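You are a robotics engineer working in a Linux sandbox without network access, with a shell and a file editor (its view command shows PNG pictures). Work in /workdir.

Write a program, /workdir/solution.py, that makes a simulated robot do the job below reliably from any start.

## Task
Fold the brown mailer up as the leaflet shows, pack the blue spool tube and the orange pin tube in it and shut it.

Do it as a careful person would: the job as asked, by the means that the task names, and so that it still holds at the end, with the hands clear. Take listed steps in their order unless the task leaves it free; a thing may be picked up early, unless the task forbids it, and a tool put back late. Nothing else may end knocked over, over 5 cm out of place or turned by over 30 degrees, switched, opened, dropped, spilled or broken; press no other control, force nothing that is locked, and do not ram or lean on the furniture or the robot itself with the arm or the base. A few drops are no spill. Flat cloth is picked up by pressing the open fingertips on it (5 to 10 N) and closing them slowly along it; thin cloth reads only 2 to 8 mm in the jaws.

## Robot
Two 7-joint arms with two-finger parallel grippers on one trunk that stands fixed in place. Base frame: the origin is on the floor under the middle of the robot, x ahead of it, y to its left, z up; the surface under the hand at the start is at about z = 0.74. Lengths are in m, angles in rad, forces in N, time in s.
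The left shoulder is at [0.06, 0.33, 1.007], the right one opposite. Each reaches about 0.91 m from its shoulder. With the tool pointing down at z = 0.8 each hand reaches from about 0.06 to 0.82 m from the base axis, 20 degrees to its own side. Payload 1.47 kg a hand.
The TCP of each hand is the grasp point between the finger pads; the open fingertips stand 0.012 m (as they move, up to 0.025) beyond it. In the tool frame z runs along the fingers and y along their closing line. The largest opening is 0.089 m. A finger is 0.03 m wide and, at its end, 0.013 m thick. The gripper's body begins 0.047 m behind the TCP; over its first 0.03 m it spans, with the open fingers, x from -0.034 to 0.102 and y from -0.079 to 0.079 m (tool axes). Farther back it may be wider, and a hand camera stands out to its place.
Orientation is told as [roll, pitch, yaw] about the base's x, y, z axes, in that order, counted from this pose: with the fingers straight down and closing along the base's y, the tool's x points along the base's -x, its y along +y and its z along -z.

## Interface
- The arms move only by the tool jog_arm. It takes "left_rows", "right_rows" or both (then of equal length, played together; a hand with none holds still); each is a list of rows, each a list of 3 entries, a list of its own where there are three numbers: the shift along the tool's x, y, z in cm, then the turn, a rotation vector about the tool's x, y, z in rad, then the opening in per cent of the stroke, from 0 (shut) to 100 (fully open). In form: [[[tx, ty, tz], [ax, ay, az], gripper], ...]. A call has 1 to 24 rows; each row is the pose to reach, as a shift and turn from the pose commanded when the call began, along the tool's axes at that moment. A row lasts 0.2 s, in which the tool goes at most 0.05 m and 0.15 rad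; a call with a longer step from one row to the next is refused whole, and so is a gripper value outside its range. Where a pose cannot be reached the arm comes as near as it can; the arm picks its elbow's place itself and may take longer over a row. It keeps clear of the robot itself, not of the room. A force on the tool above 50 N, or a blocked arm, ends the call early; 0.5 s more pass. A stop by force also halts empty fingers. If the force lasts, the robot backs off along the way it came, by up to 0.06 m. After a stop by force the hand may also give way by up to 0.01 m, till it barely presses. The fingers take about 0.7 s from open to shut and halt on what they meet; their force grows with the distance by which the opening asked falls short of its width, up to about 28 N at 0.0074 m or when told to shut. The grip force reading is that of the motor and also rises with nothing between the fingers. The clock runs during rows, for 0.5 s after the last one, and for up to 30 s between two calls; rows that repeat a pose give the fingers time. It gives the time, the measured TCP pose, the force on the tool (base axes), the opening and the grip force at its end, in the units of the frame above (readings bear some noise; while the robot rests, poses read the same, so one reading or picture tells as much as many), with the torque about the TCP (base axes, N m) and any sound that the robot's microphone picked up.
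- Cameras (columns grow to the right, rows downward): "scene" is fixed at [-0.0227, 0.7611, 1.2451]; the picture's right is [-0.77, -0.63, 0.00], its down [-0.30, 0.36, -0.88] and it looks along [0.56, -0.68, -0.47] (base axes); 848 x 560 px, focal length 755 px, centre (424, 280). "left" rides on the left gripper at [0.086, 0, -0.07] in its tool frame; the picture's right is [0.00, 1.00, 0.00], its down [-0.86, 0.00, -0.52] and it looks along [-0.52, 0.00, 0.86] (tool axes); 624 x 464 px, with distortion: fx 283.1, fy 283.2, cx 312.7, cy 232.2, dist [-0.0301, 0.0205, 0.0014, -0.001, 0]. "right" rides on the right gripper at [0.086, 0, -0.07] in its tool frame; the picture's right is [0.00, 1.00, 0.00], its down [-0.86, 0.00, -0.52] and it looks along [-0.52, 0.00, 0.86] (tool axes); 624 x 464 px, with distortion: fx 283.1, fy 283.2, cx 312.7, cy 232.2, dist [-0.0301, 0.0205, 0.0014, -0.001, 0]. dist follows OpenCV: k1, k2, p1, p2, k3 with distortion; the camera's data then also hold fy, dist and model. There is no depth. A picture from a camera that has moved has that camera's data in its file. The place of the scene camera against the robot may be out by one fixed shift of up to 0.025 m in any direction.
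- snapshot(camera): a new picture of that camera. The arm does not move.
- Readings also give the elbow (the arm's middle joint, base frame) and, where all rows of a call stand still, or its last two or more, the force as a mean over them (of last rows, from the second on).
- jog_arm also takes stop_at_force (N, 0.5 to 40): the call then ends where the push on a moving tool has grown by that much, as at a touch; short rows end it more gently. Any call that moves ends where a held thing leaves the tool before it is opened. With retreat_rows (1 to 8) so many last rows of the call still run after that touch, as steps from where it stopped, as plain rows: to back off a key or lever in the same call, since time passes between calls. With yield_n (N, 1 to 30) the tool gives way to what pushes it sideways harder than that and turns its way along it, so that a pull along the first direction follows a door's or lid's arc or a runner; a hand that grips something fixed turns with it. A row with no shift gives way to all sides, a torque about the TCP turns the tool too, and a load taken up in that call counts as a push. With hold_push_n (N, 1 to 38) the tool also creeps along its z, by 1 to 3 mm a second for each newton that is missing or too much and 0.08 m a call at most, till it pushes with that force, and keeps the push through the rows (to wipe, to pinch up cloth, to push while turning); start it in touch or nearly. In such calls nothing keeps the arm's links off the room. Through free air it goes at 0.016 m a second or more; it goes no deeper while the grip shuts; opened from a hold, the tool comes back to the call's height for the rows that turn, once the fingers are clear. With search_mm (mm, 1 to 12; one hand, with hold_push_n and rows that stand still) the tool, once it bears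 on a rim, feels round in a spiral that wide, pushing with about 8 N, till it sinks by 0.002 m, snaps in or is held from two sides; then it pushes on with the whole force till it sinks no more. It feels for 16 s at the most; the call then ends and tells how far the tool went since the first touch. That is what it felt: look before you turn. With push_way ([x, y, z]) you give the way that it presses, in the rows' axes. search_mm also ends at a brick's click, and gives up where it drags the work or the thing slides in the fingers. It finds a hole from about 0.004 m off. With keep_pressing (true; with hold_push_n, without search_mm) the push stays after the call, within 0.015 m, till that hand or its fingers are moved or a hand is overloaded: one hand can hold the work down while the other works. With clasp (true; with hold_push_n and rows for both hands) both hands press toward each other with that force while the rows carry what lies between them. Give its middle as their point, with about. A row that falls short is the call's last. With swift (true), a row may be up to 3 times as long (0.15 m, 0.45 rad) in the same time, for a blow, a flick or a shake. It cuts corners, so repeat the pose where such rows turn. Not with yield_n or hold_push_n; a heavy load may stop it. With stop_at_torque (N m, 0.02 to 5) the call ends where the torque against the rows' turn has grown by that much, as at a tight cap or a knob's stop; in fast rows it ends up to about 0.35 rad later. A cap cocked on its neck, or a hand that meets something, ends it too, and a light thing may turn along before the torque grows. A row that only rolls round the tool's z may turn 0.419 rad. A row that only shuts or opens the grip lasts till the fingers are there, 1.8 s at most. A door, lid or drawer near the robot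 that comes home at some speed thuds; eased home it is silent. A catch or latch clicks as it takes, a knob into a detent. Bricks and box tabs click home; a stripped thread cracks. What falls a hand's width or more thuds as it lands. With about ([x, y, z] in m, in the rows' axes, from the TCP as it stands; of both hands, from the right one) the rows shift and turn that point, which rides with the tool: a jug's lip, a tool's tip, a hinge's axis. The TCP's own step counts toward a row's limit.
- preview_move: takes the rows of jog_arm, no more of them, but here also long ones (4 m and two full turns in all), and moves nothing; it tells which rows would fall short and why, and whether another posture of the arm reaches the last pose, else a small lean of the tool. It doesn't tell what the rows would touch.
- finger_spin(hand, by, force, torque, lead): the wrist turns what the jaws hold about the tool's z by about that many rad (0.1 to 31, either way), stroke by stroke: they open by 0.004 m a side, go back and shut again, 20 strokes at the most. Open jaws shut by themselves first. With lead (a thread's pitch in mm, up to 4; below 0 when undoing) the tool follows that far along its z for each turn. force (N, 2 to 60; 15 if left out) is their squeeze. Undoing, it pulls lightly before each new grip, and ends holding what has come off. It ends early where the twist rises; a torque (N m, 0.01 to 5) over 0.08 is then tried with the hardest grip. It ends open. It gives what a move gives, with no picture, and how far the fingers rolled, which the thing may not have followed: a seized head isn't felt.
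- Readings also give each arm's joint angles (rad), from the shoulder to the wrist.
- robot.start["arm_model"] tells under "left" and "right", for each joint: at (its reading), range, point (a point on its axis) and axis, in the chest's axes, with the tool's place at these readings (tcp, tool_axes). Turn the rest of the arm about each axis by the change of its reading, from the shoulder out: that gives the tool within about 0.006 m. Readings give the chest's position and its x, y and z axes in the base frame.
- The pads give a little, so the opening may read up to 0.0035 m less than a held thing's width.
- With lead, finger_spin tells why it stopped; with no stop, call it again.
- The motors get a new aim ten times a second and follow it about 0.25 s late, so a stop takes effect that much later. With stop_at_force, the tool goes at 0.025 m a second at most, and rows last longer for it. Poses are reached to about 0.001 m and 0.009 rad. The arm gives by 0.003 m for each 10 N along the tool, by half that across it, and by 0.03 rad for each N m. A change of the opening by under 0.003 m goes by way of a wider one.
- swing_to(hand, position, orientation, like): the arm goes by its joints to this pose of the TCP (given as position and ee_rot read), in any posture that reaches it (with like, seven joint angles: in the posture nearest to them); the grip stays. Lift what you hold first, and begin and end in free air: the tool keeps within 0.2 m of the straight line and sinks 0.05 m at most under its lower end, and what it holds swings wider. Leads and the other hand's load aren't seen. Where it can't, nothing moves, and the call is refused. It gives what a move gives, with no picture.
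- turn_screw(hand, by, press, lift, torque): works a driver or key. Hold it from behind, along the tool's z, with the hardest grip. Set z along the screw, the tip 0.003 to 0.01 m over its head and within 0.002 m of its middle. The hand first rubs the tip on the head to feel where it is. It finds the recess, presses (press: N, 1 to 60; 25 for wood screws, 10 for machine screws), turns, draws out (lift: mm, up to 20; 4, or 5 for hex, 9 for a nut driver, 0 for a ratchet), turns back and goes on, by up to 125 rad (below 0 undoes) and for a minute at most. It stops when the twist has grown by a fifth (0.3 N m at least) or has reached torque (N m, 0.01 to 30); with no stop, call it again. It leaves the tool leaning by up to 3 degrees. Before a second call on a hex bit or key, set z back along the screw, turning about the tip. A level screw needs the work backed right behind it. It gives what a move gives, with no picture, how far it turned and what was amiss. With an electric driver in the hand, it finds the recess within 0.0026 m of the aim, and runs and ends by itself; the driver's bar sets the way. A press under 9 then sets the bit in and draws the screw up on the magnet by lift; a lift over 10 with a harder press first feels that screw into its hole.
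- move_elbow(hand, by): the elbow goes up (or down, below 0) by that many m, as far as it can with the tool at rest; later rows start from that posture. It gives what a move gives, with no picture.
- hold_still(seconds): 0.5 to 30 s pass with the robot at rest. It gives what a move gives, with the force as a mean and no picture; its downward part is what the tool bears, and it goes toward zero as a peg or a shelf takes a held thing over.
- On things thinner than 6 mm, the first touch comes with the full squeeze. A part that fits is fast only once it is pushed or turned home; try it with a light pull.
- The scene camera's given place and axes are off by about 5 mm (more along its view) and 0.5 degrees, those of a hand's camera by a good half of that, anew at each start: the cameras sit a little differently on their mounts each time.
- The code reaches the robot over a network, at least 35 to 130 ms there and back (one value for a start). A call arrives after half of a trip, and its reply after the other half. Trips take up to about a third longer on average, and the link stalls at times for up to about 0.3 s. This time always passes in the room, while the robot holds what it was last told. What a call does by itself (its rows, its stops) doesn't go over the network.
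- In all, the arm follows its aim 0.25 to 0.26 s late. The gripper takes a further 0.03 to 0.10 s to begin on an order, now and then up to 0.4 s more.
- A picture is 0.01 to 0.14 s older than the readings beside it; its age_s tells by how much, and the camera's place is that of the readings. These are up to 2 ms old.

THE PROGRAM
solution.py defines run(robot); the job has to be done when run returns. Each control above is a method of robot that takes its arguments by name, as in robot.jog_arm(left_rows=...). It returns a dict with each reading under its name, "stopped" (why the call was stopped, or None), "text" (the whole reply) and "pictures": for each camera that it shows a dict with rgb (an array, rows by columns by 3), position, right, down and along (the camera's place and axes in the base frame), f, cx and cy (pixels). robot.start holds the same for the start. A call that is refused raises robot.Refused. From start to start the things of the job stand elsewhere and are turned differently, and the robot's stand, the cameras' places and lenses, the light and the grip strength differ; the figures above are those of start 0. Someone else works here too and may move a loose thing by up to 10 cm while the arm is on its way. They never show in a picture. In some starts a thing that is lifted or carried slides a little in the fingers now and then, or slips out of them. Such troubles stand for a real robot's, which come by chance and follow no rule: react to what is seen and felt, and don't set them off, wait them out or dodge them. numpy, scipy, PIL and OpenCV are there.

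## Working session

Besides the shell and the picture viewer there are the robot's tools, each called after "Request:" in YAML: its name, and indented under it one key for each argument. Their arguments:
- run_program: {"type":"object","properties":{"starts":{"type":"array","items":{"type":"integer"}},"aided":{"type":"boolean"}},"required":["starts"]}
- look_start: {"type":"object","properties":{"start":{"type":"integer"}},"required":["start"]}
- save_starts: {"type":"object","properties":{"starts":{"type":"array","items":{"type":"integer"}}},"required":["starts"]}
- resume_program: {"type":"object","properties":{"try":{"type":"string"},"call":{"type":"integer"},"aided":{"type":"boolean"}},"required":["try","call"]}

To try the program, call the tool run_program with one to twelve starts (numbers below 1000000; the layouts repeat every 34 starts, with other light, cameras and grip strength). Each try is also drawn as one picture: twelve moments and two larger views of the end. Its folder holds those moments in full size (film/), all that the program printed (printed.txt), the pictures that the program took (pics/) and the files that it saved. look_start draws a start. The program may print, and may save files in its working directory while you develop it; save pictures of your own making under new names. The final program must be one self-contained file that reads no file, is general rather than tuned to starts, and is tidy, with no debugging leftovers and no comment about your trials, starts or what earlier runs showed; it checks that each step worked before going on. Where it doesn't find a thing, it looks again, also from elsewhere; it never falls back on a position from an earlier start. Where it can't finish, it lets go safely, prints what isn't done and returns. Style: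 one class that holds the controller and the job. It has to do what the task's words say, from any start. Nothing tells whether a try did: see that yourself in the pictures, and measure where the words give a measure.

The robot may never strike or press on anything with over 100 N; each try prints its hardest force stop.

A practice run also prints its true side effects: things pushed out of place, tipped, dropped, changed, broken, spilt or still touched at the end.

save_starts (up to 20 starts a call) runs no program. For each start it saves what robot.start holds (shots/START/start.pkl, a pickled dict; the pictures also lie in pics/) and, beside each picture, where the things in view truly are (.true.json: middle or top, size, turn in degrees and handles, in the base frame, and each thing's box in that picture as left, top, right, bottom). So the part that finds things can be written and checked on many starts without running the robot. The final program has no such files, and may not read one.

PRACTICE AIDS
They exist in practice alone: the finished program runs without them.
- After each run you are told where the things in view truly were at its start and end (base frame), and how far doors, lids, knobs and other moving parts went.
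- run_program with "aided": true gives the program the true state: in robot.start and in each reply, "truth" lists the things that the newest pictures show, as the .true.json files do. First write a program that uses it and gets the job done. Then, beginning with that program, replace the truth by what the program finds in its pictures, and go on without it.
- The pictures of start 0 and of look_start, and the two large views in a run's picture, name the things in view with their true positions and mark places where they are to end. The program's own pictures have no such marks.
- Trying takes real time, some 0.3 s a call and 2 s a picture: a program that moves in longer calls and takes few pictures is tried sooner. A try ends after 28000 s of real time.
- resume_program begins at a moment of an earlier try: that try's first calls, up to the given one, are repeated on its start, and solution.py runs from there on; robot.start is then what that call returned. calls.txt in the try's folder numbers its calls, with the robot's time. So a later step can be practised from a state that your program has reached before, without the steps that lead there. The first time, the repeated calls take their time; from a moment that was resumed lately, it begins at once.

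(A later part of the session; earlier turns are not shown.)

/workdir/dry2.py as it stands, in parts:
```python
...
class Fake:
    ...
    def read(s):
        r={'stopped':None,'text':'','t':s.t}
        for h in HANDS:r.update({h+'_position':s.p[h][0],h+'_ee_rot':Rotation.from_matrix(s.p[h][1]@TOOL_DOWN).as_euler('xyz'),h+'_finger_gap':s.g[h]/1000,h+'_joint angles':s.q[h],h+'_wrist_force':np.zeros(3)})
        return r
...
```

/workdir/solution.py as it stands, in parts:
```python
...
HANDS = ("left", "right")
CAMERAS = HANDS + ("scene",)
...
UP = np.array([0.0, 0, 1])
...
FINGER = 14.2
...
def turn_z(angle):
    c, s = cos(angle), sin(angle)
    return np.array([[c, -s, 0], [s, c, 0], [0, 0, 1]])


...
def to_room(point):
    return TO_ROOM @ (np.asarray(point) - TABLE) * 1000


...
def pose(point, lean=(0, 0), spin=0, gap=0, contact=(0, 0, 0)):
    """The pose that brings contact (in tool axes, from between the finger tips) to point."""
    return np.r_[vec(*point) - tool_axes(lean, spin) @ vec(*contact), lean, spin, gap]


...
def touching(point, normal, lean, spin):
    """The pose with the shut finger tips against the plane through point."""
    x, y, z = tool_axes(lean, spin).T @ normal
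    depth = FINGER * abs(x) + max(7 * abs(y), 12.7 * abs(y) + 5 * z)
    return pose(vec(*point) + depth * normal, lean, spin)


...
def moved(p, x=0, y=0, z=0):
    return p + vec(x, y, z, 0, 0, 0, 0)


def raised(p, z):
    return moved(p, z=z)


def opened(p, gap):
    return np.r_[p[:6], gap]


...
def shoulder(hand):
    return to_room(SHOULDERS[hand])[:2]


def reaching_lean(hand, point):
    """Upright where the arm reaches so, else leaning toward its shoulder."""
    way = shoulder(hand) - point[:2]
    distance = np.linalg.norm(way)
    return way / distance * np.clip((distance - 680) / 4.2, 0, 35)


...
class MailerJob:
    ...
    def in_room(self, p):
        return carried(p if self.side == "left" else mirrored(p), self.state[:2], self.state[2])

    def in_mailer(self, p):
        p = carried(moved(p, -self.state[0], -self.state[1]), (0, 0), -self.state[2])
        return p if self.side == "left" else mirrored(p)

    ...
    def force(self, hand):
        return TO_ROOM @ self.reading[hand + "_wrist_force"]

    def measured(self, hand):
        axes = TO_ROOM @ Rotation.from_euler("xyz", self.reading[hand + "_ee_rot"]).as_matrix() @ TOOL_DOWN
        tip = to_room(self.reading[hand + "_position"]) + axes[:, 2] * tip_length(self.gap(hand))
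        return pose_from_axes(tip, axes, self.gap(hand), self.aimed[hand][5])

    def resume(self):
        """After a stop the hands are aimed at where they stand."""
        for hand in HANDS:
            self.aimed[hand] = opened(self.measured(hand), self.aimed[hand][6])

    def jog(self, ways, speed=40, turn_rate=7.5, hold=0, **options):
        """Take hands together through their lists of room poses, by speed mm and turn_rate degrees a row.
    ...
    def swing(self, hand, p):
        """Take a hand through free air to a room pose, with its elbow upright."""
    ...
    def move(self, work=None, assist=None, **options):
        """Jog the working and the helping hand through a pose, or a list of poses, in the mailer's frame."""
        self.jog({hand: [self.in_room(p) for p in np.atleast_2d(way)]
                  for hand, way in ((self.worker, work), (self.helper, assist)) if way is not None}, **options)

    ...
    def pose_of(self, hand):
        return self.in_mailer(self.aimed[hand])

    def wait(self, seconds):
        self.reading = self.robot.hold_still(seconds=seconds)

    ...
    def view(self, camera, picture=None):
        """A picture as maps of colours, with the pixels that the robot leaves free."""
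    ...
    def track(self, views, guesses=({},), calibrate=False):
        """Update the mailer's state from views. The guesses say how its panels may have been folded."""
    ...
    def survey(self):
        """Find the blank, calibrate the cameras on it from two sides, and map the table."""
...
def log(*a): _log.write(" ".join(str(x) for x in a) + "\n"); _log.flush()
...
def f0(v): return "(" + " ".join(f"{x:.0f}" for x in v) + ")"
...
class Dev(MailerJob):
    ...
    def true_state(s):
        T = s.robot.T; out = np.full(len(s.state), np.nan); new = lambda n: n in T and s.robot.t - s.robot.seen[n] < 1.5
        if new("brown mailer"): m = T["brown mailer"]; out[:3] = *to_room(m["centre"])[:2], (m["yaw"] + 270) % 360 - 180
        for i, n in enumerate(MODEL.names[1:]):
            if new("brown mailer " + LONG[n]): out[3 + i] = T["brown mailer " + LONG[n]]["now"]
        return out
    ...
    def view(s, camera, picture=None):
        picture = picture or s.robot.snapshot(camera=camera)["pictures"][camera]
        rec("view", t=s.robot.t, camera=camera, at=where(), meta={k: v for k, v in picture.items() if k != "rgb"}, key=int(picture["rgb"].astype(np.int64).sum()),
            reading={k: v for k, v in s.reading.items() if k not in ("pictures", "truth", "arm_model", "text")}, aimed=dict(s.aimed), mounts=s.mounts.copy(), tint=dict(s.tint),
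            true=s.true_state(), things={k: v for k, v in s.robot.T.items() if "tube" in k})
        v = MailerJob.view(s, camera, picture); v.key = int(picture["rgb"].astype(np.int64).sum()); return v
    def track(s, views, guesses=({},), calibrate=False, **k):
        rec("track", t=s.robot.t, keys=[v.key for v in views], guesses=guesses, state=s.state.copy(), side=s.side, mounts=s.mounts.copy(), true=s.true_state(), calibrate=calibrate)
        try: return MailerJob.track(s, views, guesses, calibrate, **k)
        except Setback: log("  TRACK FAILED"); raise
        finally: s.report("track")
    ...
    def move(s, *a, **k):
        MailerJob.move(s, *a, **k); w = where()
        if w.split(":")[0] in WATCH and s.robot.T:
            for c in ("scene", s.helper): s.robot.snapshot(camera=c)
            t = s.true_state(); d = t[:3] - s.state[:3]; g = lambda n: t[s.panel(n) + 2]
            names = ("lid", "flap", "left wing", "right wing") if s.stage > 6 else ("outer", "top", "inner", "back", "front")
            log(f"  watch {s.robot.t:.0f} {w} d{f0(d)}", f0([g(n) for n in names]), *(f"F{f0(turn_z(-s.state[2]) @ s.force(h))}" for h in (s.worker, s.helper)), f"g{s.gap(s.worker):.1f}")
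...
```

View /workdir/view/m.png

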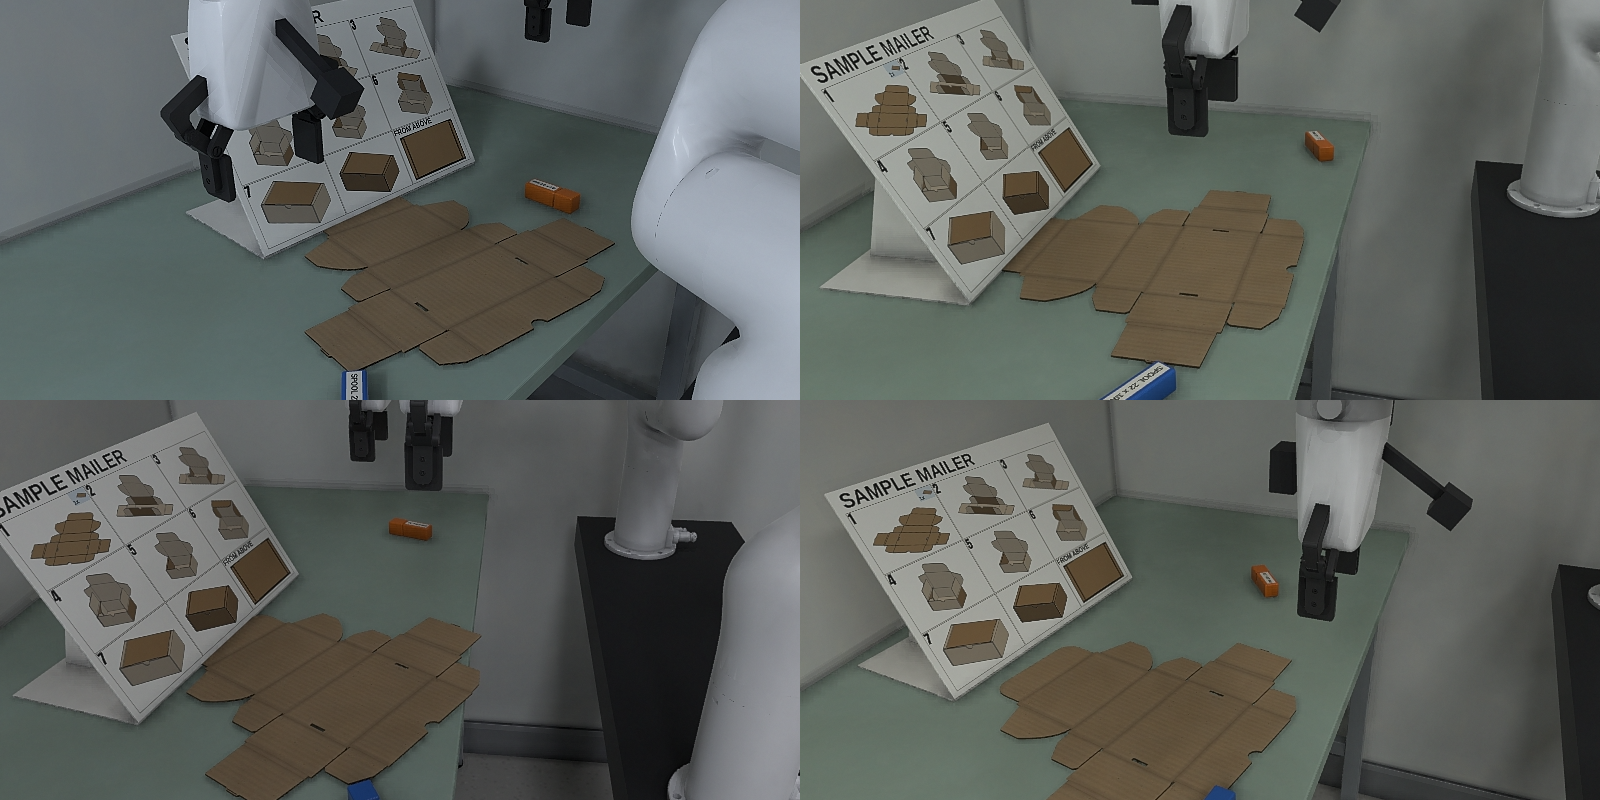

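```bash
cd /workdir; ls runs | sed 's/_start/:/' | tr '\n' ' ' | tail -c 900; echo; for s in 0 14 22; do echo "== 045 $s"; cut -c1-150 runs/045_start$s/log.txt | head -42; done; cat x2.py | head -70
```

```text
003:0 004:14 005:25 006:19 006:25 007:19 008:19 009:19 010:19 011:19 012:14 013:19 014:19 015:19 016:19 017:19 018:19 019:19 020:25 021:0 022:25 023:25 024:25 025:25 026:25 027:25 028:25 029:25 030:25 031:25 032:25 033:25 034:25 035:25 036:25 037:25 038:25 039:25 040:25 041:25 042:0 042:10 042:25 042:33 043:18 044:0 044:18 044:22 044:25 044:29 044:33 045:0 045:14 045:22 046:0 046:14 046:22 047:1 047:10 047:11 047:15 047:2 047:3 047:4 047:5 047:6 047:7 047:8 047:9 048:3 049:3 050:12 050:13 050:16 050:17 050:18 050:19 050:20 050:21 050:23 050:24 050:26 050:29 051:25 051:27 051:28 051:30 051:31 051:32 051:33 051:35 051:41 051:47 051:52 051:57 
== 045 0
  survey 21 (-124.3 454.1 -11.9) err(0.7 -1.9 0.1) sh0.93
  tube blue 21 lrslrs (-395 380 44 0) err(-0.8 -2.3 0.4 -0.0) 
  tube oran 21 lrslrs (124 480 85 0) err(-1.1 -1.5 -1.6 -0.0) 
  edge 297.5 sides [-655.  485.] home [-40.  375.5   0. ] mounts (-0.7 1.9 -0.4 0.2 -0.0 0.0) (-0.9 0.3 -1.7 -0.0 0.2 0.1) (-14.0 -0.1 6.5 0.2 -0.0 0.
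   leaflet None
foot [np.int64(395), np.int64(210), np.int64(205), np.int64(245), np.int64(245), np.int64(255)]
  track 32 (-112.6 456.6 -9.0) err(1.4 -1.4 0.0) sh0.81
   leaflet ('(-31 763 133)', -5.0, 0, 0.0)
  F (0.6 3.1 6.6) (-2.7 -5.5 5.5) (-146.1 31.5 8.1)
  track 37 (-131.2 457.9 -13.9) err(0.8 -1.1 0.1) sh0.85 tuck=0/3
   leaflet ('(-29 763 133)', -6.0, 0, 0.0)
   42 ? lF(-2 -3 5) g0.1 rF(3 2 12) g0.2 
  F (3.3 1.7 11.8) (-1.5 -3.0 4.6) (-146.4 31.8 8.1)
  track 42 (-133.8 462.8 -14.1) err(1.2 -1.2 -0.1) sh0.86
   leaflet ('(-29 766 133)', -7.0, 0, 0.0)
   45 ? lF(0 -0 1) g0.1 rF(0 2 0) g0.2 stopped in row 6 (right hand): the force on the tool passed its limit at 50 N (the readings are from after the 
  F (0.2 1.7 0.1) (0.2 -0.2 1.1) (-155.6 40.1 8.5)
  track 45 (-118.8 472.2 -9.3) err(0.2 -0.8 0.7) sh0.83
   leaflet ('(-29 770 133)', -9.0, 0, 0.0)
   50 ? lF(0 -0 0) g0.1 rF(-1 -0 2) g0.2 stopped in row 15 (right hand): the force on the tool passed its limit at 50 N (the readings are from after t
  F (-0.7 -0.1 2.3) (0.2 -0.4 0.5) (-158.9 45.7 8.8)
  track 50 (-112.9 481.7 -7.5) err(1.1 -1.3 0.5) sh0.82
   leaflet ('(-31 781 133)', -8.0, 0, 0.0)
  F (0.6 2.8 7.2) (-0.5 0.6 -0.3) (-147.7 27.9 7.9)
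  track 55 (-121.4 483.8 -8.5) err(0.6 -1.2 0.5) sh0.82
   leaflet ('(-35 782 133)', -8.0, 0, 0.0)
  F (3.5 0.0 10.0) (-0.1 0.0 0.7) (-148.6 27.7 8.1)
  track 60 (-126.3 489.0 -8.6) err(0.7 -1.0 0.4) sh0.83
   leaflet ('(-39 787 133)', -9.0, 0, 0.0)
   67 ? lF(1 -1 -1) g0.1 rF(1 0 -0) g0.2 stopped in row 13 (right hand): the force on the tool passed its limit at 50 N (the readings are from after t
  F (0.8 0.2 -0.4) (0.6 -1.1 -1.3) (-164.1 50.6 9.6)
  track 67 (-114.1 505.3 -5.8) err(0.9 -1.7 0.2) sh0.84
   leaflet ('(-41 806 133)', -6.0, 0, 0.0)
   71 ? lF(-2 1 0) g0.1 rF(3 3 10) g0.2  right hand out of reach, approached as far as the arm can: row 10 (row 10: the arm would meet the other arm; 
  F (3.1 2.7 10.2) (-1.7 0.7 0.0) (-167.2 56.5 8.1)
  track 71 (-105.8 516.8 -3.7) err(0.2 -2.2 0.3) sh0.78
   leaflet ('(-43 821 133)', -4.0, 0, 0.0)
  survey 101 (-107.0 516.3 -3.9) err(1.0 -1.7 0.1) sh0.91
  tube blue 101 lrslrs (-394 381 44 0) err(-0.4 -1.4 0.3 -0.0) 
  tube oran 101 lrslrs (124 479 -95 0) err(-0.9 -1.9 -1.6 -0.0) 
  edge 297.5 sides [-680.  485.] home [-40.  375.5   0. ] mounts (-0.4 1.5 -0.2 0.1 -0.1 0.1) (-0.6 0.8 -2.1 0.0 0.1 0.1) (-15.1 -2.1 6.6 0.1 0.1 0.1)
   leaflet ('(-43 821 133)', -4.0, 0, 30.700000000000003)
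== 045 14
  survey 15 (28.9 491.9 2.2) err(1.9 -0.1 0.2) tilt1 sh0.93
  tube blue 15 lrslrs (-263 482 158 0) err(1.4 0.2 1.5 -0.0) 
  tube oran 15 lrslrs (442 414 23 0) err(0.5 -1.6 -3.6 -0.0) 
  edge 347.5 sides [-565.  625.] home [-40. 412.   0.] mounts (-0.2 1.8 3.0 -0.1 -0.1 -0.1) (-0.4 -0.7 2.9 0.1 -0.1 0.3) (-8.8 1.9 -10.5 -0.3 -0.3 0.4
   leaflet None
foot [np.int64(395), np.int64(395), np.int64(240), np.int64(245), np.int64(240), np.int64(240)]
  track 27 (28.4 491.9 2.3) err(1.4 -0.1 0.3) tilt1 sh0.86
   leaflet ('(71 827 133)', 3.0, 0, 0.0)
   31 ? lF(-3 -23 10) g0.1 rF(2 22 0) g0.1 
  F (2.2 22.1 0.3) (-3.4 -23.0 9.5) (-148.8 43.3 10.1)
  track 31 (0.3 497.5 -6.3) err(2.3 -0.5 -0.3) tilt1 sh0.80
   leaflet ('(91 823 133)', -5.0, 0, 0.0)
   35 ? lF(-8 -34 14) g0.1 rF(5 34 -0) g0.1 
  F (4.9 33.6 -0.5) (-8.0 -33.9 13.5) (-149.1 51.1 12.5)
  track 35 (-25.1 512.3 -13.7) err(3.9 0.3 0.3) tilt1 sh0.82
   leaflet ('(105 824 133)', -12.0, 0, 0.0)
   40 ? lF(-2 -11 7) g0.1 rF(0 5 9) g0.1 
  F (0.4 4.7 8.9) (-2.1 -11.1 6.6) (-146.1 28.1 8.3)
  track 40 (-42.2 531.9 -16.8) err(1.8 -0.1 0.2) tilt1 sh0.84
   leaflet ('(104 839 133)', -14.0, 0, 0.0)
  F (2.8 2.0 9.3) (0.8 -0.6 3.8) (-148.3 27.4 8.1)
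  track 45 (-52.2 549.6 -18.0) err(1.8 -0.4 0.0) tilt1 sh0.85
   leaflet ('(101 853 133)', -15.0, 0, 0.0)
  F (3.3 1.5 8.6) (-0.7 -0.6 3.8) (-148.6 27.7 8.0)
  track 51 (-58.2 568.2 -18.6) err(1.8 -0.8 0.4) tilt1 sh0.85
   leaflet ('(98 869 133)', -16.0, 0, 0.0)
   53 ? lF(1 -1 3) g0.1 rF(-2 -5 11) g0.1  right hand out of reach, approached as far as the arm can: row 4 (row 4: the arm would meet the other arm; 
  F (-1.7 -4.7 10.8) (1.1 -0.6 3.2) (-159.5 24.1 7.8)
  track 53 (-55.6 574.9 -18.0) err(2.4 -0.1 -0.0) tilt1 sh0.85
   leaflet ('(98 877 133)', -15.0, 0, 0.0)
   55 ? lF(0 -1 3) g0.1 rF(-1 -4 10) g0.1  right hand out of reach, approached as far as the arm can: row 1 (row 1: the arm would meet the other arm; 
  F (-1.0 -3.9 9.8) (0.1 -1.3 2.7) (-159.4 15.7 7.8)
  track 55 (-55.5 575.1 -18.0) err(2.5 -0.9 0.0) tilt1 sh0.86
   leaflet ('(98 878 133)', -16.0, 0, 0.0)
   57 ? lF(1 -0 4) g0.1 rF(-2 -2 8) g0.1  right hand out of reach, approached as far as the arm can: row 1 (row 1: the arm would meet the other arm; s
  F (-1.8 -2.4 8.1) (0.9 -0.2 4.5) (-159.6 15.6 8.0)
  track 57 (-55.3 575.1 -17.9) err(2.7 -0.9 0.1) tilt1 sh0.85
   leaflet ('(98 878 133)', -16.0, 0, 0.0)
  survey 90 (-55.5 574.3 -17.9) err(1.5 -0.7 0.1) tilt1 sh0.93
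  tube blue 90 lrslrs (-274 486 -21 0) err(0.2 -0.1 1.1 -0.0) 
  tube oran 90 lrslrs (443 414 23 0) err(1.6 -2.2 -3.8 -0.0) 
  edge 347.5 sides [-565.  625.] home [-40. 412.   0.] mounts (-0.3 2.1 2.5 -0.0 -0.0 -0.2) (-1.0 -1.2 2.7 0.1 -0.1 0.3) (-7.9 2.2 -14.6 -0.3 -0.3 0.5
== 045 22
  survey 15 (-183.9 482.0 -29.3) err(-0.9 1.0 0.7) tilt1 sh0.93
  tube blue 15 lrslrs (-411 413 31 0) err(-1.7 0.2 -0.2 -0.0) 
  tube oran 15 lrslrs (334 486 -112 0) err(-0.6 3.2 -2.1 -0.0) 
  edge 347.5 sides [-615.  590.] home [-40. 400.   0.] mounts (-0.7 1.4 1.1 -0.1 -0.0 -0.2) (0.6 1.3 -1.0 0.2 -0.0 -0.1) (7.0 -0.1 -2.0 0.6 -0.0 0.0)
   leaflet ('(-45 782 133)', -11.0, 0, 14.9)
foot [np.int64(190), np.int64(185), np.int64(190), np.int64(285), np.int64(300), np.int64(395)]
  track 26 (-176.5 488.8 -26.4) err(-0.5 0.8 0.6) tilt1 sh0.85 tuck=0/3
   leaflet ('(-45 784 133)', -13.0, 0, 0.0)
  F (0.6 3.8 6.7) (-3.2 -4.8 4.6) (-143.8 30.9 8.2)
  track 30 (-186.1 498.9 -25.2) err(-1.1 0.9 -0.2) tilt1 sh0.86 tuck=0/3
   leaflet ('(-40 787 133)', -14.0, 0, 0.0)
   32 ? lF(0 -0 0) g0.0 rF(-0 0 1) g0.0 stopped in row 3 (right hand): the force on the tool passed its limit at 50 N (the readings are from after the
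  F (-0.1 0.4 0.8) (0.2 -0.1 0.4) (-158.8 25.5 9.1)
  track 32 (-182.4 500.0 -24.2) err(-1.4 1.0 -0.2) sh0.85
   leaflet ('(-40 789 133)', -14.0, 0, 0.0)
   38 ? lF(-0 -2 1) g0.0 rF(6 1 16) g0.0 
  F (5.8 0.7 15.6) (-0.4 -1.6 1.3) (-147.8 29.4 8.2)
  track 38 (-184.2 505.8 -23.3) err(-0.2 0.8 0.7) sh0.85
   leaflet ('(-44 791 133)', -16.0, 0, 0.0)
   43 ? lF(0 0 -0) g0.0 rF(-0 -0 -0) g0.0 stopped in row 17 (right hand): the force on the tool passed its limit at 50 N (the readings are from after 
  F (-0.3 -0.4 -0.4) (0.1 0.5 -0.5) (-153.8 38.5 8.8)
  track 43 (-180.3 513.5 -21.6) err(-0.3 0.5 0.4) sh0.84
   leaflet ('(-45 799 133)', -17.0, 0, 0.0)
   47 ? lF(0 0 0) g0.0 rF(-1 1 3) g0.0 stopped in row 6 (right hand): the force on the tool passed its limit at 50 N (the readings are from after the 
  F (-0.8 0.7 2.7) (0.3 0.0 0.5) (-161.4 45.2 8.9)
  track 47 (-175.8 516.5 -20.2) err(-0.8 0.5 0.8) sh0.83
   leaflet ('(-46 802 133)', -17.0, 0, 0.0)
   49 ? lF(1 0 1) g0.0 rF(-1 -3 6) g0.0  right hand out of reach, approached as far as the arm can: row 4 (row 4: the arm would meet the other arm; sh
  F (-1.2 -3.4 6.4) (0.6 0.1 1.0) (-164.0 50.4 8.5)
  track 49 (-173.3 518.1 -19.5) err(-0.3 0.1 0.5) sh0.82
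   leaflet ('(-46 803 133)', -17.0, 0, 0.0)
   51 ? lF(0 0 1) g0.0 rF(-1 -0 4) g0.0  right hand out of reach, approached as far as the arm can: row 1 (row 1: the arm would meet the other arm; sh
  F (-1.0 -0.3 4.0) (0.3 0.2 0.7) (-163.1 47.1 8.3)
  track 51 (-173.2 518.2 -19.2) err(-1.2 0.2 0.8) sh0.83
   leaflet ('(-47 802 133)', -17.0, 0, 0.0)
   53 ? lF(0 -0 -1) g0.0 rF(2 -1 9) g0.0  right hand out of reach, approached as far as the arm can: row 1 (row 1: the arm would meet the other arm; s
  F (1.6 -1.4 9.2) (0.2 -0.2 -0.9) (-163.5 46.9 8.3)
  track 53 (-173.2 518.1 -19.1) err(-1.2 0.1 -0.1) sh0.83
   leaflet ('(-47 802 133)', -17.0, 0, 0.0)
  survey 85 (-168.2 517.9 -17.7) err(-1.2 0.9 0.3) sh0.92
  tube blue 85 lrslrs (-410 415 31 0) err(-0.5 1.5 -0.3 -0.0) 
  tube oran 85 lrslrs (335 486 67 0) err(0.2 2.8 -3.2 -0.0) 

def EXTRA(s):
    s.move(*(opened(s.pose_of(h), 0) for h in (s.worker, s.helper)))
    s.wait(25)
    s.survey()
    def ahead(x):
        ys = np.arange(120, 400, 1)
        points = s.state[:2] + np.c_[0 * ys + x, ys] @ turn_z(s.state[2])[:2, :2].T
        clear = sample(s.clear.astype(np.float32), (points - GRID[0, 0, :2]) / CELL) > 0.5
        return int(ys[np.r_[clear[:-1], 0].argmin()])
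    def leaf():
        s.view("scene"); L = s.robot.T.get("leaflet"); t = s.true_state()
        if L:
            c = to_room(L["centre"]); a = L["yaw"] + 90
            foot = c[:2] + turn_z(a)[:2, :2] @ (0, -96.5); rel = turn_z(-t[2])[:2, :2] @ (foot - t[:2])
            log(f"   t{s.robot.t:.0f} leaflet", f0(c[:2]), a, "blank", f0(t[:3]), "foot@0 %.1f" % (rel[1] - rel[0] * np.tan(np.radians(a - t[2]))), "rel", a - t[2], s.robot.t - s.robot.seen["leaflet"] > .1,
                *(f"{h[0]}F{f0(s.force(h))} g{s.gap(h):.1f} {f0(s.in_mailer(s.measured(h))[:3])}" for h in HANDS))
    foot = [ahead(-140), ahead(140)]
    log("foot", foot); leaf()
    def at(x, y, z, gap=0):
        p = pose((-x, y, z + 1.2), (0, -10), 180, gap, (0, -gap / 2, 0))
        return p
    def both(f, **k):
        try: s.move(f(foot[0]), [mirrored(p) for p in np.atleast_2d(f(foot[1]))], **k)
        except Setback: pass
    s.reach(at(150, foot[0] - 30, 100), mirrored(at(150, foot[1] - 30, 100)))
    both(lambda f: [at(150, f - 20, 15)], hold=1); leaf()
    both(lambda f: [at(150, f - 14, -2), at(150, f - 8, -2)], speed=5, hold=1); leaf()
    both(lambda f: [at(128, f - 8, -3)], speed=4, hold=1); leaf()
    both(lambda f: [at(128, f - 8, -13)], speed=4, hold=1); leaf()
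    for i in range(16):
        g = [min(OPEN, s.gap(h) + 12) for h in HANDS]
        ps = [opened(at(128, f - 8 - (s.gap(h)) * 0.87, -13, s.gap(h)), a) for f, a, h in zip(foot, g, HANDS)]
        try: s.move(ps[0], mirrored(ps[1]), speed=5, hold=12)
        except Setback: pass
        leaf()
        if min(s.gap(h) for h in HANDS) > 80: break
    s.move(*(opened(s.pose_of(h), max(0, s.gap(h) - 10)) for h in HANDS))
    s.move(*(moved(s.pose_of(h), 0, -25, 120) for h in HANDS)); leaf()
```

```bash
cd /workdir; sed -n '1,184p' src/e_lay.py
```

```text
    # Finding the things and laying them out

    def survey(self):
        """Find the blank, calibrate the cameras on it from two sides, and map the table."""
        slack = np.r_[30, 30, 15, np.full(16, 0.3)]
        for ahead in (470, 560, 420):
            self.mounts, self.mounts_known = 0 * self.mounts, np.diag(MOUNT_SLACK.ravel() ** -2)
            self.bring({"left": pose((-200, ahead, 300), (0, 10), -90), "right": pose((200, ahead, 300), (0, 10), 270)})
            overview = [self.view(camera) for camera in CAMERAS]
            state = self.search(overview, np.r_[0, 580, 0, 0 * self.state[3:]], (420, 240, 180), (30, 30, 15))
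            first = self.fit(overview, state, slack, True)
            x, y = np.clip(first.state[:2], (-120, 480), (120, 600))
            self.bring({"left": pose((x - 150, y, 220), spin=90), "right": pose((x + 150, y, 220), spin=90)})
            views = [self.view(camera) for camera in CAMERAS]
            second = self.fit(views, first.state, slack, True)
            if min(first.share, second.share) > 0.75:
                break
        else:
            raise Unfinished("no flat blank is to be seen")
        self.state = second.state
        for view in overview:
            self.aim(view)
        self.map_table(overview + views, views[:2])

    def map_table(self, views, facing_robot):
        """Find the table's edge and ends, what of it is clear, and the place for folding."""
        xs, ys = GRID[0, :, 0], GRID[:, 0, 1]
        near = cells_showing(facing_robot, *TABLE_TINT)[:, abs(xs) < 450]
        self.edge = np.median(ys[near.argmax(0)[near.any(0)]]) - CELL / 2
        table = cells_showing(views, *TABLE_TINT)
        self.sides = xs[table[(ys > self.edge) & (ys < self.edge + 250)].mean(0) > 0.3][[0, -1]]
        self.clear = table | cells_showing(views, 0, 0) & grown(mailer_footprint(self.state), 10, 10)
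        for tube in (BLUE, ORANGE):
            self.tubes[tube.name] = place = self.find_tube(tube, views)
            self.clear |= grown(footprint(tube_points(tube, place)), 25, 25)
        self.clear = cv2.morphologyEx(self.clear, cv2.MORPH_CLOSE, np.ones((7, 7), np.uint8))
        self.clear[ys < self.edge] = 0
        blocked = (ys > self.edge + 280) & (self.clear[:, abs(xs + 40) < 75].mean(1) < 0.8)
        self.home = vec(-40, max(self.edge + 40, min(self.edge + 78, ys[blocked].min() - 275, 412)), 0)
        self.stand = vec(-40, max(445, self.home[1]), 0)

    def wedged(self, place):
        """How deep the blank's far end lies under something that stands on the table."""
        under = mailer_footprint(np.r_[place, self.state[3:]]) & (1 - self.clear) & (GRID[..., 1] > place[1] + 190)
        depth = CELL * under.sum(0).max()
        return depth if depth > CELL and abs(place[2]) < 40 and place[1] > self.home[1] + 10 else 0

    def next_stroke(self, place):
        """Where one stroke takes the blank: first toward the table's edge, then round its middle."""
        def middle(p):
            return p[:2] + 55 * vec(-sin(p[2]), cos(p[2]))

        if self.wedged(place):
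            return place + vec(sin(place[2]), -cos(place[2]), 0) * min(self.wedged(place) + 40, place[1] - self.home[1])
        shift, swivel = middle(self.home) - middle(place), np.clip(-place[2], -45, 45)
        if shift[1] < -25 and (abs(swivel) > 8 or abs(shift[0]) > 40):
            shift[0] = swivel = 0
        goal = np.r_[middle(place) + shift / max(1, np.linalg.norm(shift) / 130), place[2] + swivel]
        return np.r_[2 * goal[:2] - middle(goal), goal[2]]

    def needed_room(self):
        """The cells that the blank sweeps on its way home, and that the hands need round it there."""
        cells = footprint(corners((-330, 330), (self.home[1] - self.stand[1] - 110, 135), (0,)) + self.stand)
        place = self.state[:3]
        for _ in range(7):
            goal = self.next_stroke(place)
            for between in np.linspace(place, goal, 8):
                cells |= mailer_footprint(np.r_[between, self.state[3:]])
            place = goal
        return cells

    def in_the_way(self, tube):
        place = self.tubes[tube.name]
        return (grown(footprint(tube_points(tube, place)), 20, 20) & self.needed_room()).any()

    def parking_place(self, tube):
        """The nearest place where a tube, pointing ahead, is out of the way and easy to reach."""
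        bad = grown(self.needed_room(), 50, tube.length / 2 + 35) | grown(1 - self.clear, 60, tube.length / 2 + 25)
        if tube.hand == "right":
            bad |= GRID[..., 0] > self.sides[1] - 105
        distance = np.linalg.norm(GRID[..., :2] - shoulder(tube.hand), axis=2)
        cost = np.linalg.norm(GRID[..., :2] - self.tubes[tube.name][:2], axis=2)
        cost += 2 * np.maximum(0, self.edge + 130 - GRID[..., 1])
        cost[(bad > 0) | (distance > 670) | (distance < 340) | (GRID[..., 0] * shoulder(tube.hand)[0] < 0)] = np.inf
        if np.isinf(cost.min()):
            raise Unfinished(f"there is no room to put the {tube.name} aside")
        return GRID[np.unravel_index(cost.argmin(), cost.shape)]

    def park(self, tube):
        """Move a tube that lies in the way, or too far off for an upright hand."""
        def done():
            return not self.in_the_way(tube) and np.linalg.norm(self.tubes[tube.name][:2] - shoulder(tube.hand)) < 690

        def step():
            goal = self.parking_place(tube)
            held = self.pick(tube, by_ends=False)
            pitch = np.degrees(np.arcsin(tcp(held)[1][2, 0]))
            down = pose((goal[0], goal[1], held[2] + 1), (0, -pitch), 90, held[6])
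            self.swing(tube.hand, raised(down, 55))
            self.set_down(tube, [raised(down, 15)], down, 50)
            self.jog({tube.hand: [raised(self.aimed[tube.hand], 110)]})

        def check():
            self.tubes[tube.name] = self.find_tube(tube, [self.view(tube.hand)])

        self.achieve(f"the {tube.name} is in the way", done, step, check, 7)

    def rake(self):
        """Draw a wedged blank out, with a finger of each hand behind a side panel."""
        start, goal = self.state[:3].copy(), self.next_stroke(self.state[:3])
        ways = {}
        for hand, x in zip(HANDS, (-180, 180)):
            spot = carried(pose((x, 75, 0)), start[:2], start[2])
            finger = touching((x, 46 + FINGER, 0), UP, (0, -max(10, np.linalg.norm(reaching_lean(hand, spot)))), 90)
            ways[hand] = [carried(moved(finger, y=14), start[:2], start[2]), carried(finger, goal[:2], goal[2])]
        self.bring({hand: raised(way[0], 110) for hand, way in ways.items()})
        self.jog({hand: [raised(way[0], 14)] for hand, way in ways.items()}, hold=1)
        self.jog(ways, speed=6, hold=1)
        self.jog({hand: [moved(way[1], 0, 4, 15), raised(way[1], 140)] for hand, way in ways.items()})
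        self.state[:3] = goal

    def drag(self):
        """Slide the flat blank one stroke toward home, under a finger of each hand."""
        start = self.state[:3].copy()
        goal = self.next_stroke(start)
        goal += np.clip(0.2 * (goal - start), (-12, -12, -5), (12, 12, 5))
        spots = [(x * k, y) for x, y in ((120, 0), (180, 0), (50, 0), (55, -80), (108, -76), (55, 80), (108, 78),
                                         (45, 160), (100, 165)) for k in (-1, 1)]

        def ends(spot):
            return np.array([place[:2] + turn_z(place[2])[:2, :2] @ spot for place in (start, goal)])

        def merit(pair):
            left, right = map(ends, pair)
            far = max(np.linalg.norm(way - shoulder(hand), axis=1).max() for hand, way in zip(HANDS, (left, right)))
            near = min(left[:, 1].min(), right[:, 1].min())
            return (min((right - left)[:, 0].min(), 235) - 4 * max(0, max(self.edge + 30, 380) - near)
                    - max(0, far - 660) - 0.1 * abs(ends(np.mean(pair, 0) - (0, 20)) - (start[:2], goal[:2])).max()
                    - 0.05 * np.linalg.norm(np.subtract(*pair)))

        ways = {}
        for hand, spot in zip(HANDS, max(((a, b) for a in spots for b in spots), key=merit)):
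            lean = reaching_lean(hand, ends(spot)[0])
            way = [carried(pose((*spot, 3)), place[:2], place[2]) for place in np.linspace(start, goal, 5)]
            ways[hand] = [touching(p[:3], UP, lean, 90 + p[5] - (start[2] + goal[2]) / 2) for p in way]
        self.bring({hand: raised(way[0], 110) for hand, way in ways.items()})
        self.jog({hand: [raised(way[0], 12)] for hand, way in ways.items()}, hold=1)
        self.jog({hand: [raised(way[0], -6)] for hand, way in ways.items()}, speed=6, hold=1)
        self.jog({hand: [raised(p, -6) for p in way[1:]] for hand, way in ways.items()}, speed=12, turn_rate=3.5, hold=1)
        self.jog({hand: [raised(way[-1], 15), raised(way[-1], 140)] for hand, way in ways.items()})
        self.state[:3] = start + 0.82 * (goal - start)

    def bring(self, poses):
        """Take both hands to room poses side by side, first the one that moves away from the other."""
        order = HANDS if poses["left"][0] < self.aimed["left"][0] else HANDS[::-1]
        for hand in order:
            self.swing(hand, poses[hand])

    def at_home(self, leeway=1):
        return (abs(self.state[:3] - self.home) < leeway * vec(10, 5, 2)).all()

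    def lay_out(self):
        """Put the tubes aside and the blank square to the table's edge, with its front wall over it."""
        def step():
            for tube in (BLUE, ORANGE):
                self.park(tube)
            if self.wedged(self.state[:3]):
                self.rake()
            else:
                self.drag()

        def check():
            views = [self.view(camera) for camera in CAMERAS]
            try:
                self.track(views, calibrate=True)
            except Setback:
                self.survey()

        for tube in (BLUE, ORANGE):
            self.park(tube)
        self.achieve("the blank does not slide into place", self.at_home, step, check, 12)
        self.look(*HANDS, calibrate=True)
```

```bash
cd /workdir; sed -n '/^def reaching_lean/,/^def [a-z_]*(/p;/^def touching/,/^def [a-z_]*(/p;/^def pose(/,/^def [a-z_]*(/p;/^def tool_axes/,/^def [a-z_]*(/p;/^def clearance/,/^def [a-z_]*(/p;/^def hand_shapes/,/^def [a-z_]*(/p' src/a_head.py src/c_pics.py; grep -n "^def \|^[A-Z_, ]* = " src/a_head.py | cut -c1-130; cat mk2.py | head -50
```

```text
def tool_axes(lean, spin):
    return turn((-lean[1], lean[0], 0)) @ turn_z(spin - 180) @ TOOL_DOWN


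def pose(point, lean=(0, 0), spin=0, gap=0, contact=(0, 0, 0)):
def pose(point, lean=(0, 0), spin=0, gap=0, contact=(0, 0, 0)):
    """The pose that brings contact (in tool axes, from between the finger tips) to point."""
    return np.r_[vec(*point) - tool_axes(lean, spin) @ vec(*contact), lean, spin, gap]


def pose_from_axes(tip, axes, gap, near_spin):
def touching(point, normal, lean, spin):
    """The pose with the shut finger tips against the plane through point."""
    x, y, z = tool_axes(lean, spin).T @ normal
    depth = FINGER * abs(x) + max(7 * abs(y), 12.7 * abs(y) + 5 * z)
    return pose(vec(*point) + depth * normal, lean, spin)


def tcp(p):
def reaching_lean(hand, point):
    """Upright where the arm reaches so, else leaning toward its shoulder."""
    way = shoulder(hand) - point[:2]
    distance = np.linalg.norm(way)
    return way / distance * np.clip((distance - 680) / 4.2, 0, 35)


def hand_shapes(p):
def hand_shapes(p):
    """Convex hulls that cover a hand at pose p, as arrays of corners."""
    place, axes = tcp(p)
    half, tip = p[6] / 2, tip_length(p[6])
    shapes = [corners((-36, 36), (-54, 54), (-47, -150)), corners((-60, -30), (-24, 24), (-78, -127)),
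              corners((36, 106), (-16, 16), (-72, -128))]
    for side in (vec(1, 1, 1), vec(1, -1, 1)):
        shapes.append(corners((-15, 15), (half, half + 13), (tip, tip - 38)) * side)
        shapes.append(np.r_[corners((-15, 15), (half + 2, half + 13), (tip - 14,)),
                            corners((-15, 15), (half + 2, half + 36), (tip - 62,)),
                            corners((-15, 15), (14, 50), (-60,))] * side)
        shapes.append(corners((-8, 8), (50, 88), (-47, -95)) * side)
    return [shape @ axes.T + place for shape in shapes]


def clearance(p, points):
def clearance(p, points):
    """How far the points stay from a hand at pose p; below zero where they are inside it."""
    hulls = (ConvexHull(shape).equations for shape in hand_shapes(p))
    return min((points @ planes[:, :3].T + planes[:, 3]).max(1).min() for planes in hulls)


# Arm kinematics, in the robot's own base frame (m, rad)

def forward(hand, joints):
18:HANDS = ("left", "right")
19:CAMERAS = HANDS + ("scene",)
20:TO_ROOM = np.array([[0.0, -1, 0], [1, 0, 0], [0, 0, 1]])
21:TOOL_DOWN = np.diag([-1.0, 1, -1])
22:TABLE = np.array([0, 0, 0.74])
23:UP = np.array([0.0, 0, 1])
24:OPEN = 88.8
25:FINGER = 14.2
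26:HALF = 1.5
27:LID_HINGE = np.array([26, 51.5, 60.6])
28:MOUNT_SLACK = np.array([[3, 3, 3, 0.3, 0.3, 0.3]] * 2 + [[12, 12, 12, 0.5, 0.5, 0.5]])
29:CELL = 5
30:GRID = np.stack(np.meshgrid(np.arange(-850, 850, CELL), np.arange(200, 1050, CELL), [0.0]), -1)[:, :, 0]
31:TABLE_TINT = (-0.29, -0.19)
33:TUBE_WIDTH = 26
34:BLUE = SimpleNamespace(name="blue spool tube", length=110, hand="left", hue=-1, least=1.05)
35:ORANGE = SimpleNamespace(name="orange pin tube", length=82, hand="right", hue=1, least=0.45)
37:SHOULDERS = {"left": np.array([0.06, 0.33, 1.007]), "right": np.array([0.06, -0.33, 1.007])}
38:LINKS = np.array([[0, 0, 0], [0, 0, 0], [0, 0, 0.293], [0.0525, 0, 0], [-0.0775, 0, 0.3425],
40:FLANGE = 0.1498
41:JOINT_LOW = np.array([-3.054, -2.024, -3.054, -0.052, -3.054, -1.658, -3.054])
42:JOINT_HIGH = np.array([3.054, 2.059, 3.054, 3.159, 3.054, 3.106, 3.054])
53:def vec(*values):
57:def sin(angle):
61:def cos(angle):
65:def bearing(v):
69:def wrap(angle, period=360):
73:def turn_x(angle):
78:def turn_y(angle):
83:def turn_z(angle):
88:def turn(rotation_vector):
92:def to_room(point):
96:def corners(xs, ys, zs):
102:def tip_length(gap):
107:def tool_axes(lean, spin):
111:def pose(point, lean=(0, 0), spin=0, gap=0, contact=(0, 0, 0)):
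116:def pose_from_axes(tip, axes, gap, near_spin):
124:def touching(point, normal, lean, spin):
131:def tcp(p):
136:def moved(p, x=0, y=0, z=0):
140:def raised(p, z):
144:def opened(p, gap):
148:def carried(p, origin, yaw):
154:def mirrored(p):
158:def mirrored_in_y(p):
162:def hook(hinge, length, angle, depth, bite=0, x=35, lean=27):
173:def shoulder(hand):
177:def reaching_lean(hand, point):
184:def hand_shapes(p):
199:def clearance(p, points):
207:def forward(hand, joints):
219:def posture(hand, p):
"""mk2.py [last=N] [tries=N] [loud=N] [from=RUN:T] [extra=file] | final : build solution.py"""
import sys,os,pickle,zlib,base64,build
o=dict(a.split('=') for a in sys.argv[1:] if '=' in a);src=build.source()
def records(run):
    with open(f'runs/{run}/rec.pkl','rb') as f:
        while True:
            try:yield pickle.load(f)
            except EOFError:return
if __name__=='__main__':
    if 'final' in sys.argv: open('solution.py','w').write(src);sys.exit()
    res=None
    if 'from' in o:
        run,t=o['from'].split(':');S=[r for r in records(run) if r['kind']=='state' and r['t']<=float(t)+.6][-1]
        calls=[l.split() for l in open(f'runs/{run}/calls.txt')];c=[x for x in calls if x[0].isdigit() and float(x[1])<=S['t']+.051][-1]
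        print('resume',run,'t',S['t'],'stage',S['stage'],'call',c);res=base64.b64encode(zlib.compress(pickle.dumps(S))).decode()
    tail=f"\nDEV_LINE={src.count(chr(10))+1};LAST={o.get('last',99)};TRIES={o.get('tries',3)};LOUD={o.get('loud',24)};WATCH={o.get('watch','').split(',')};EXTRA=None\nRESUME={res!r}\n"
    open('solution.py','w').write(src+tail+open('dev.py').read()+(open(o['extra']).read() if 'extra' in o else ''))
```

```bash
cd /workdir; cat > x4.py <<'EOF'

def EXTRA(s):
    s.move(*(opened(s.pose_of(h), 0) for h in (s.worker, s.helper)))
    s.wait(20)
    s.survey()
    def leaf(tag=""):
        s.view("scene"); L = s.robot.T.get("leaflet"); t = s.true_state()
        if not L: log("no leaflet"); return 237
        c = to_room(L["centre"]); a = L["yaw"] + 90
        foot = c[:2] + turn_z(a)[:2, :2] @ (0, -96.5); rel = turn_z(-t[2])[:2, :2] @ (foot - t[:2]); y = rel[1] - rel[0] * np.tan(np.radians(a - t[2]))
        log(f"  {tag} t{s.robot.t:.0f} L", f0(np.r_[c[:2], a]), "B", f0(t[:3]), "foot %.1f" % y, "rel", a - t[2], "old" * (s.robot.t - s.robot.seen["leaflet"] > .1),
            *(f"{h[0]}F{f0(s.force(h))} {f0(s.in_mailer(s.measured(h))[:3])}" for h in (s.worker, s.helper)))
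        return y
    s.side = "right"
    for xh, xp, T in ((-180, -70, 70), (-180, -150, 70)):
        s.track([s.view(c) for c in CAMERAS])
        foot = leaf("start")
        hook_ = touching((xh, 47 + FINGER + 6, 0), UP, (0, -10), -90)
        spot = s.in_room(pose((xp, foot - 12, 24)))
        way = shoulder(s.helper) - spot[:2]; lean = way / np.linalg.norm(way) * max(22, np.linalg.norm(reaching_lean(s.helper, spot)) + 6)
        push = pose(spot[:3], lean, 90)
        s.swing(s.worker, s.in_room(raised(hook_, 110))); s.swing(s.helper, moved(push, 0, -30, 130))
        s.jog({s.worker: [s.in_room(raised(hook_, 10))], s.helper: [push]}, hold=1)
        s.jog({s.worker: [s.in_room(raised(hook_, -3))]}, speed=5, hold=2)
        leaf("down"); t0 = last = s.robot.t; stops = 0; anchor = None; gap0 = None
        while s.robot.t < t0 + T:
            a, b = s.measured(s.worker)[:3], s.measured(s.helper)[:3]
            u = np.r_[(b - a)[:2], 0] / np.linalg.norm((b - a)[:2]); v = np.cross(UP, u)
            Fh, Fp = s.force(s.worker), s.force(s.helper)
            pull = (Fh @ u - Fp @ u) / 2
            if anchor is None and pull > 6: anchor = b
            step = np.clip(0.6 * (37 - pull), -4, 4)
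            drift = 0 if anchor is None else np.clip(0.5 * (anchor - b) @ u, -2, 2)
            dh = (drift - step) * u + np.clip(0.4 * (Fh[2] - 6), -2.5, 2.5) * UP + np.clip(0.3 * Fh @ v, -2, 2) * v
            dp = (drift + step) * u + np.clip(0.5 * (24 - b[2]), -2, 2) * UP + np.clip(0.3 * Fp @ v, -2, 2) * v
            try: s.jog({s.worker: [moved(s.aimed[s.worker], *dh)], s.helper: [moved(s.aimed[s.helper], *dp)]}, speed=3, hold=2 if abs(step) > 2 else 10)
            except Setback as e: stops += 1
            if s.robot.t > last + 7:
                last = s.robot.t; y = leaf(f"sep {np.linalg.norm((b - a)[:2]):.1f} stops {stops}")
                if y > 275: break
            if s.in_mailer(s.measured(s.worker))[2] > 5.5 and s.force(s.worker) @ u < 6 and anchor is not None: leaf("slipped"); break
            if anchor is None and s.robot.t > t0 + 14: leaf("no hold"); break
        s.resume(); s.jog({h: [s.aimed[h]] for h in HANDS}, hold=1)
        s.jog({s.worker: [moved(s.aimed[s.worker], 0, 4, 15), raised(s.aimed[s.worker], 150)], s.helper: [moved(s.aimed[s.helper], -10, -30, 30), moved(s.aimed[s.helper], -60, -100, 180)]})
        if leaf("end") > 275: break
EOF
python3 mk2.py extra=x4.py loud=60 && python3 -c "import ast;ast.parse(open('/workdir/solution.py').read())"
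```

```text
(no output)
```

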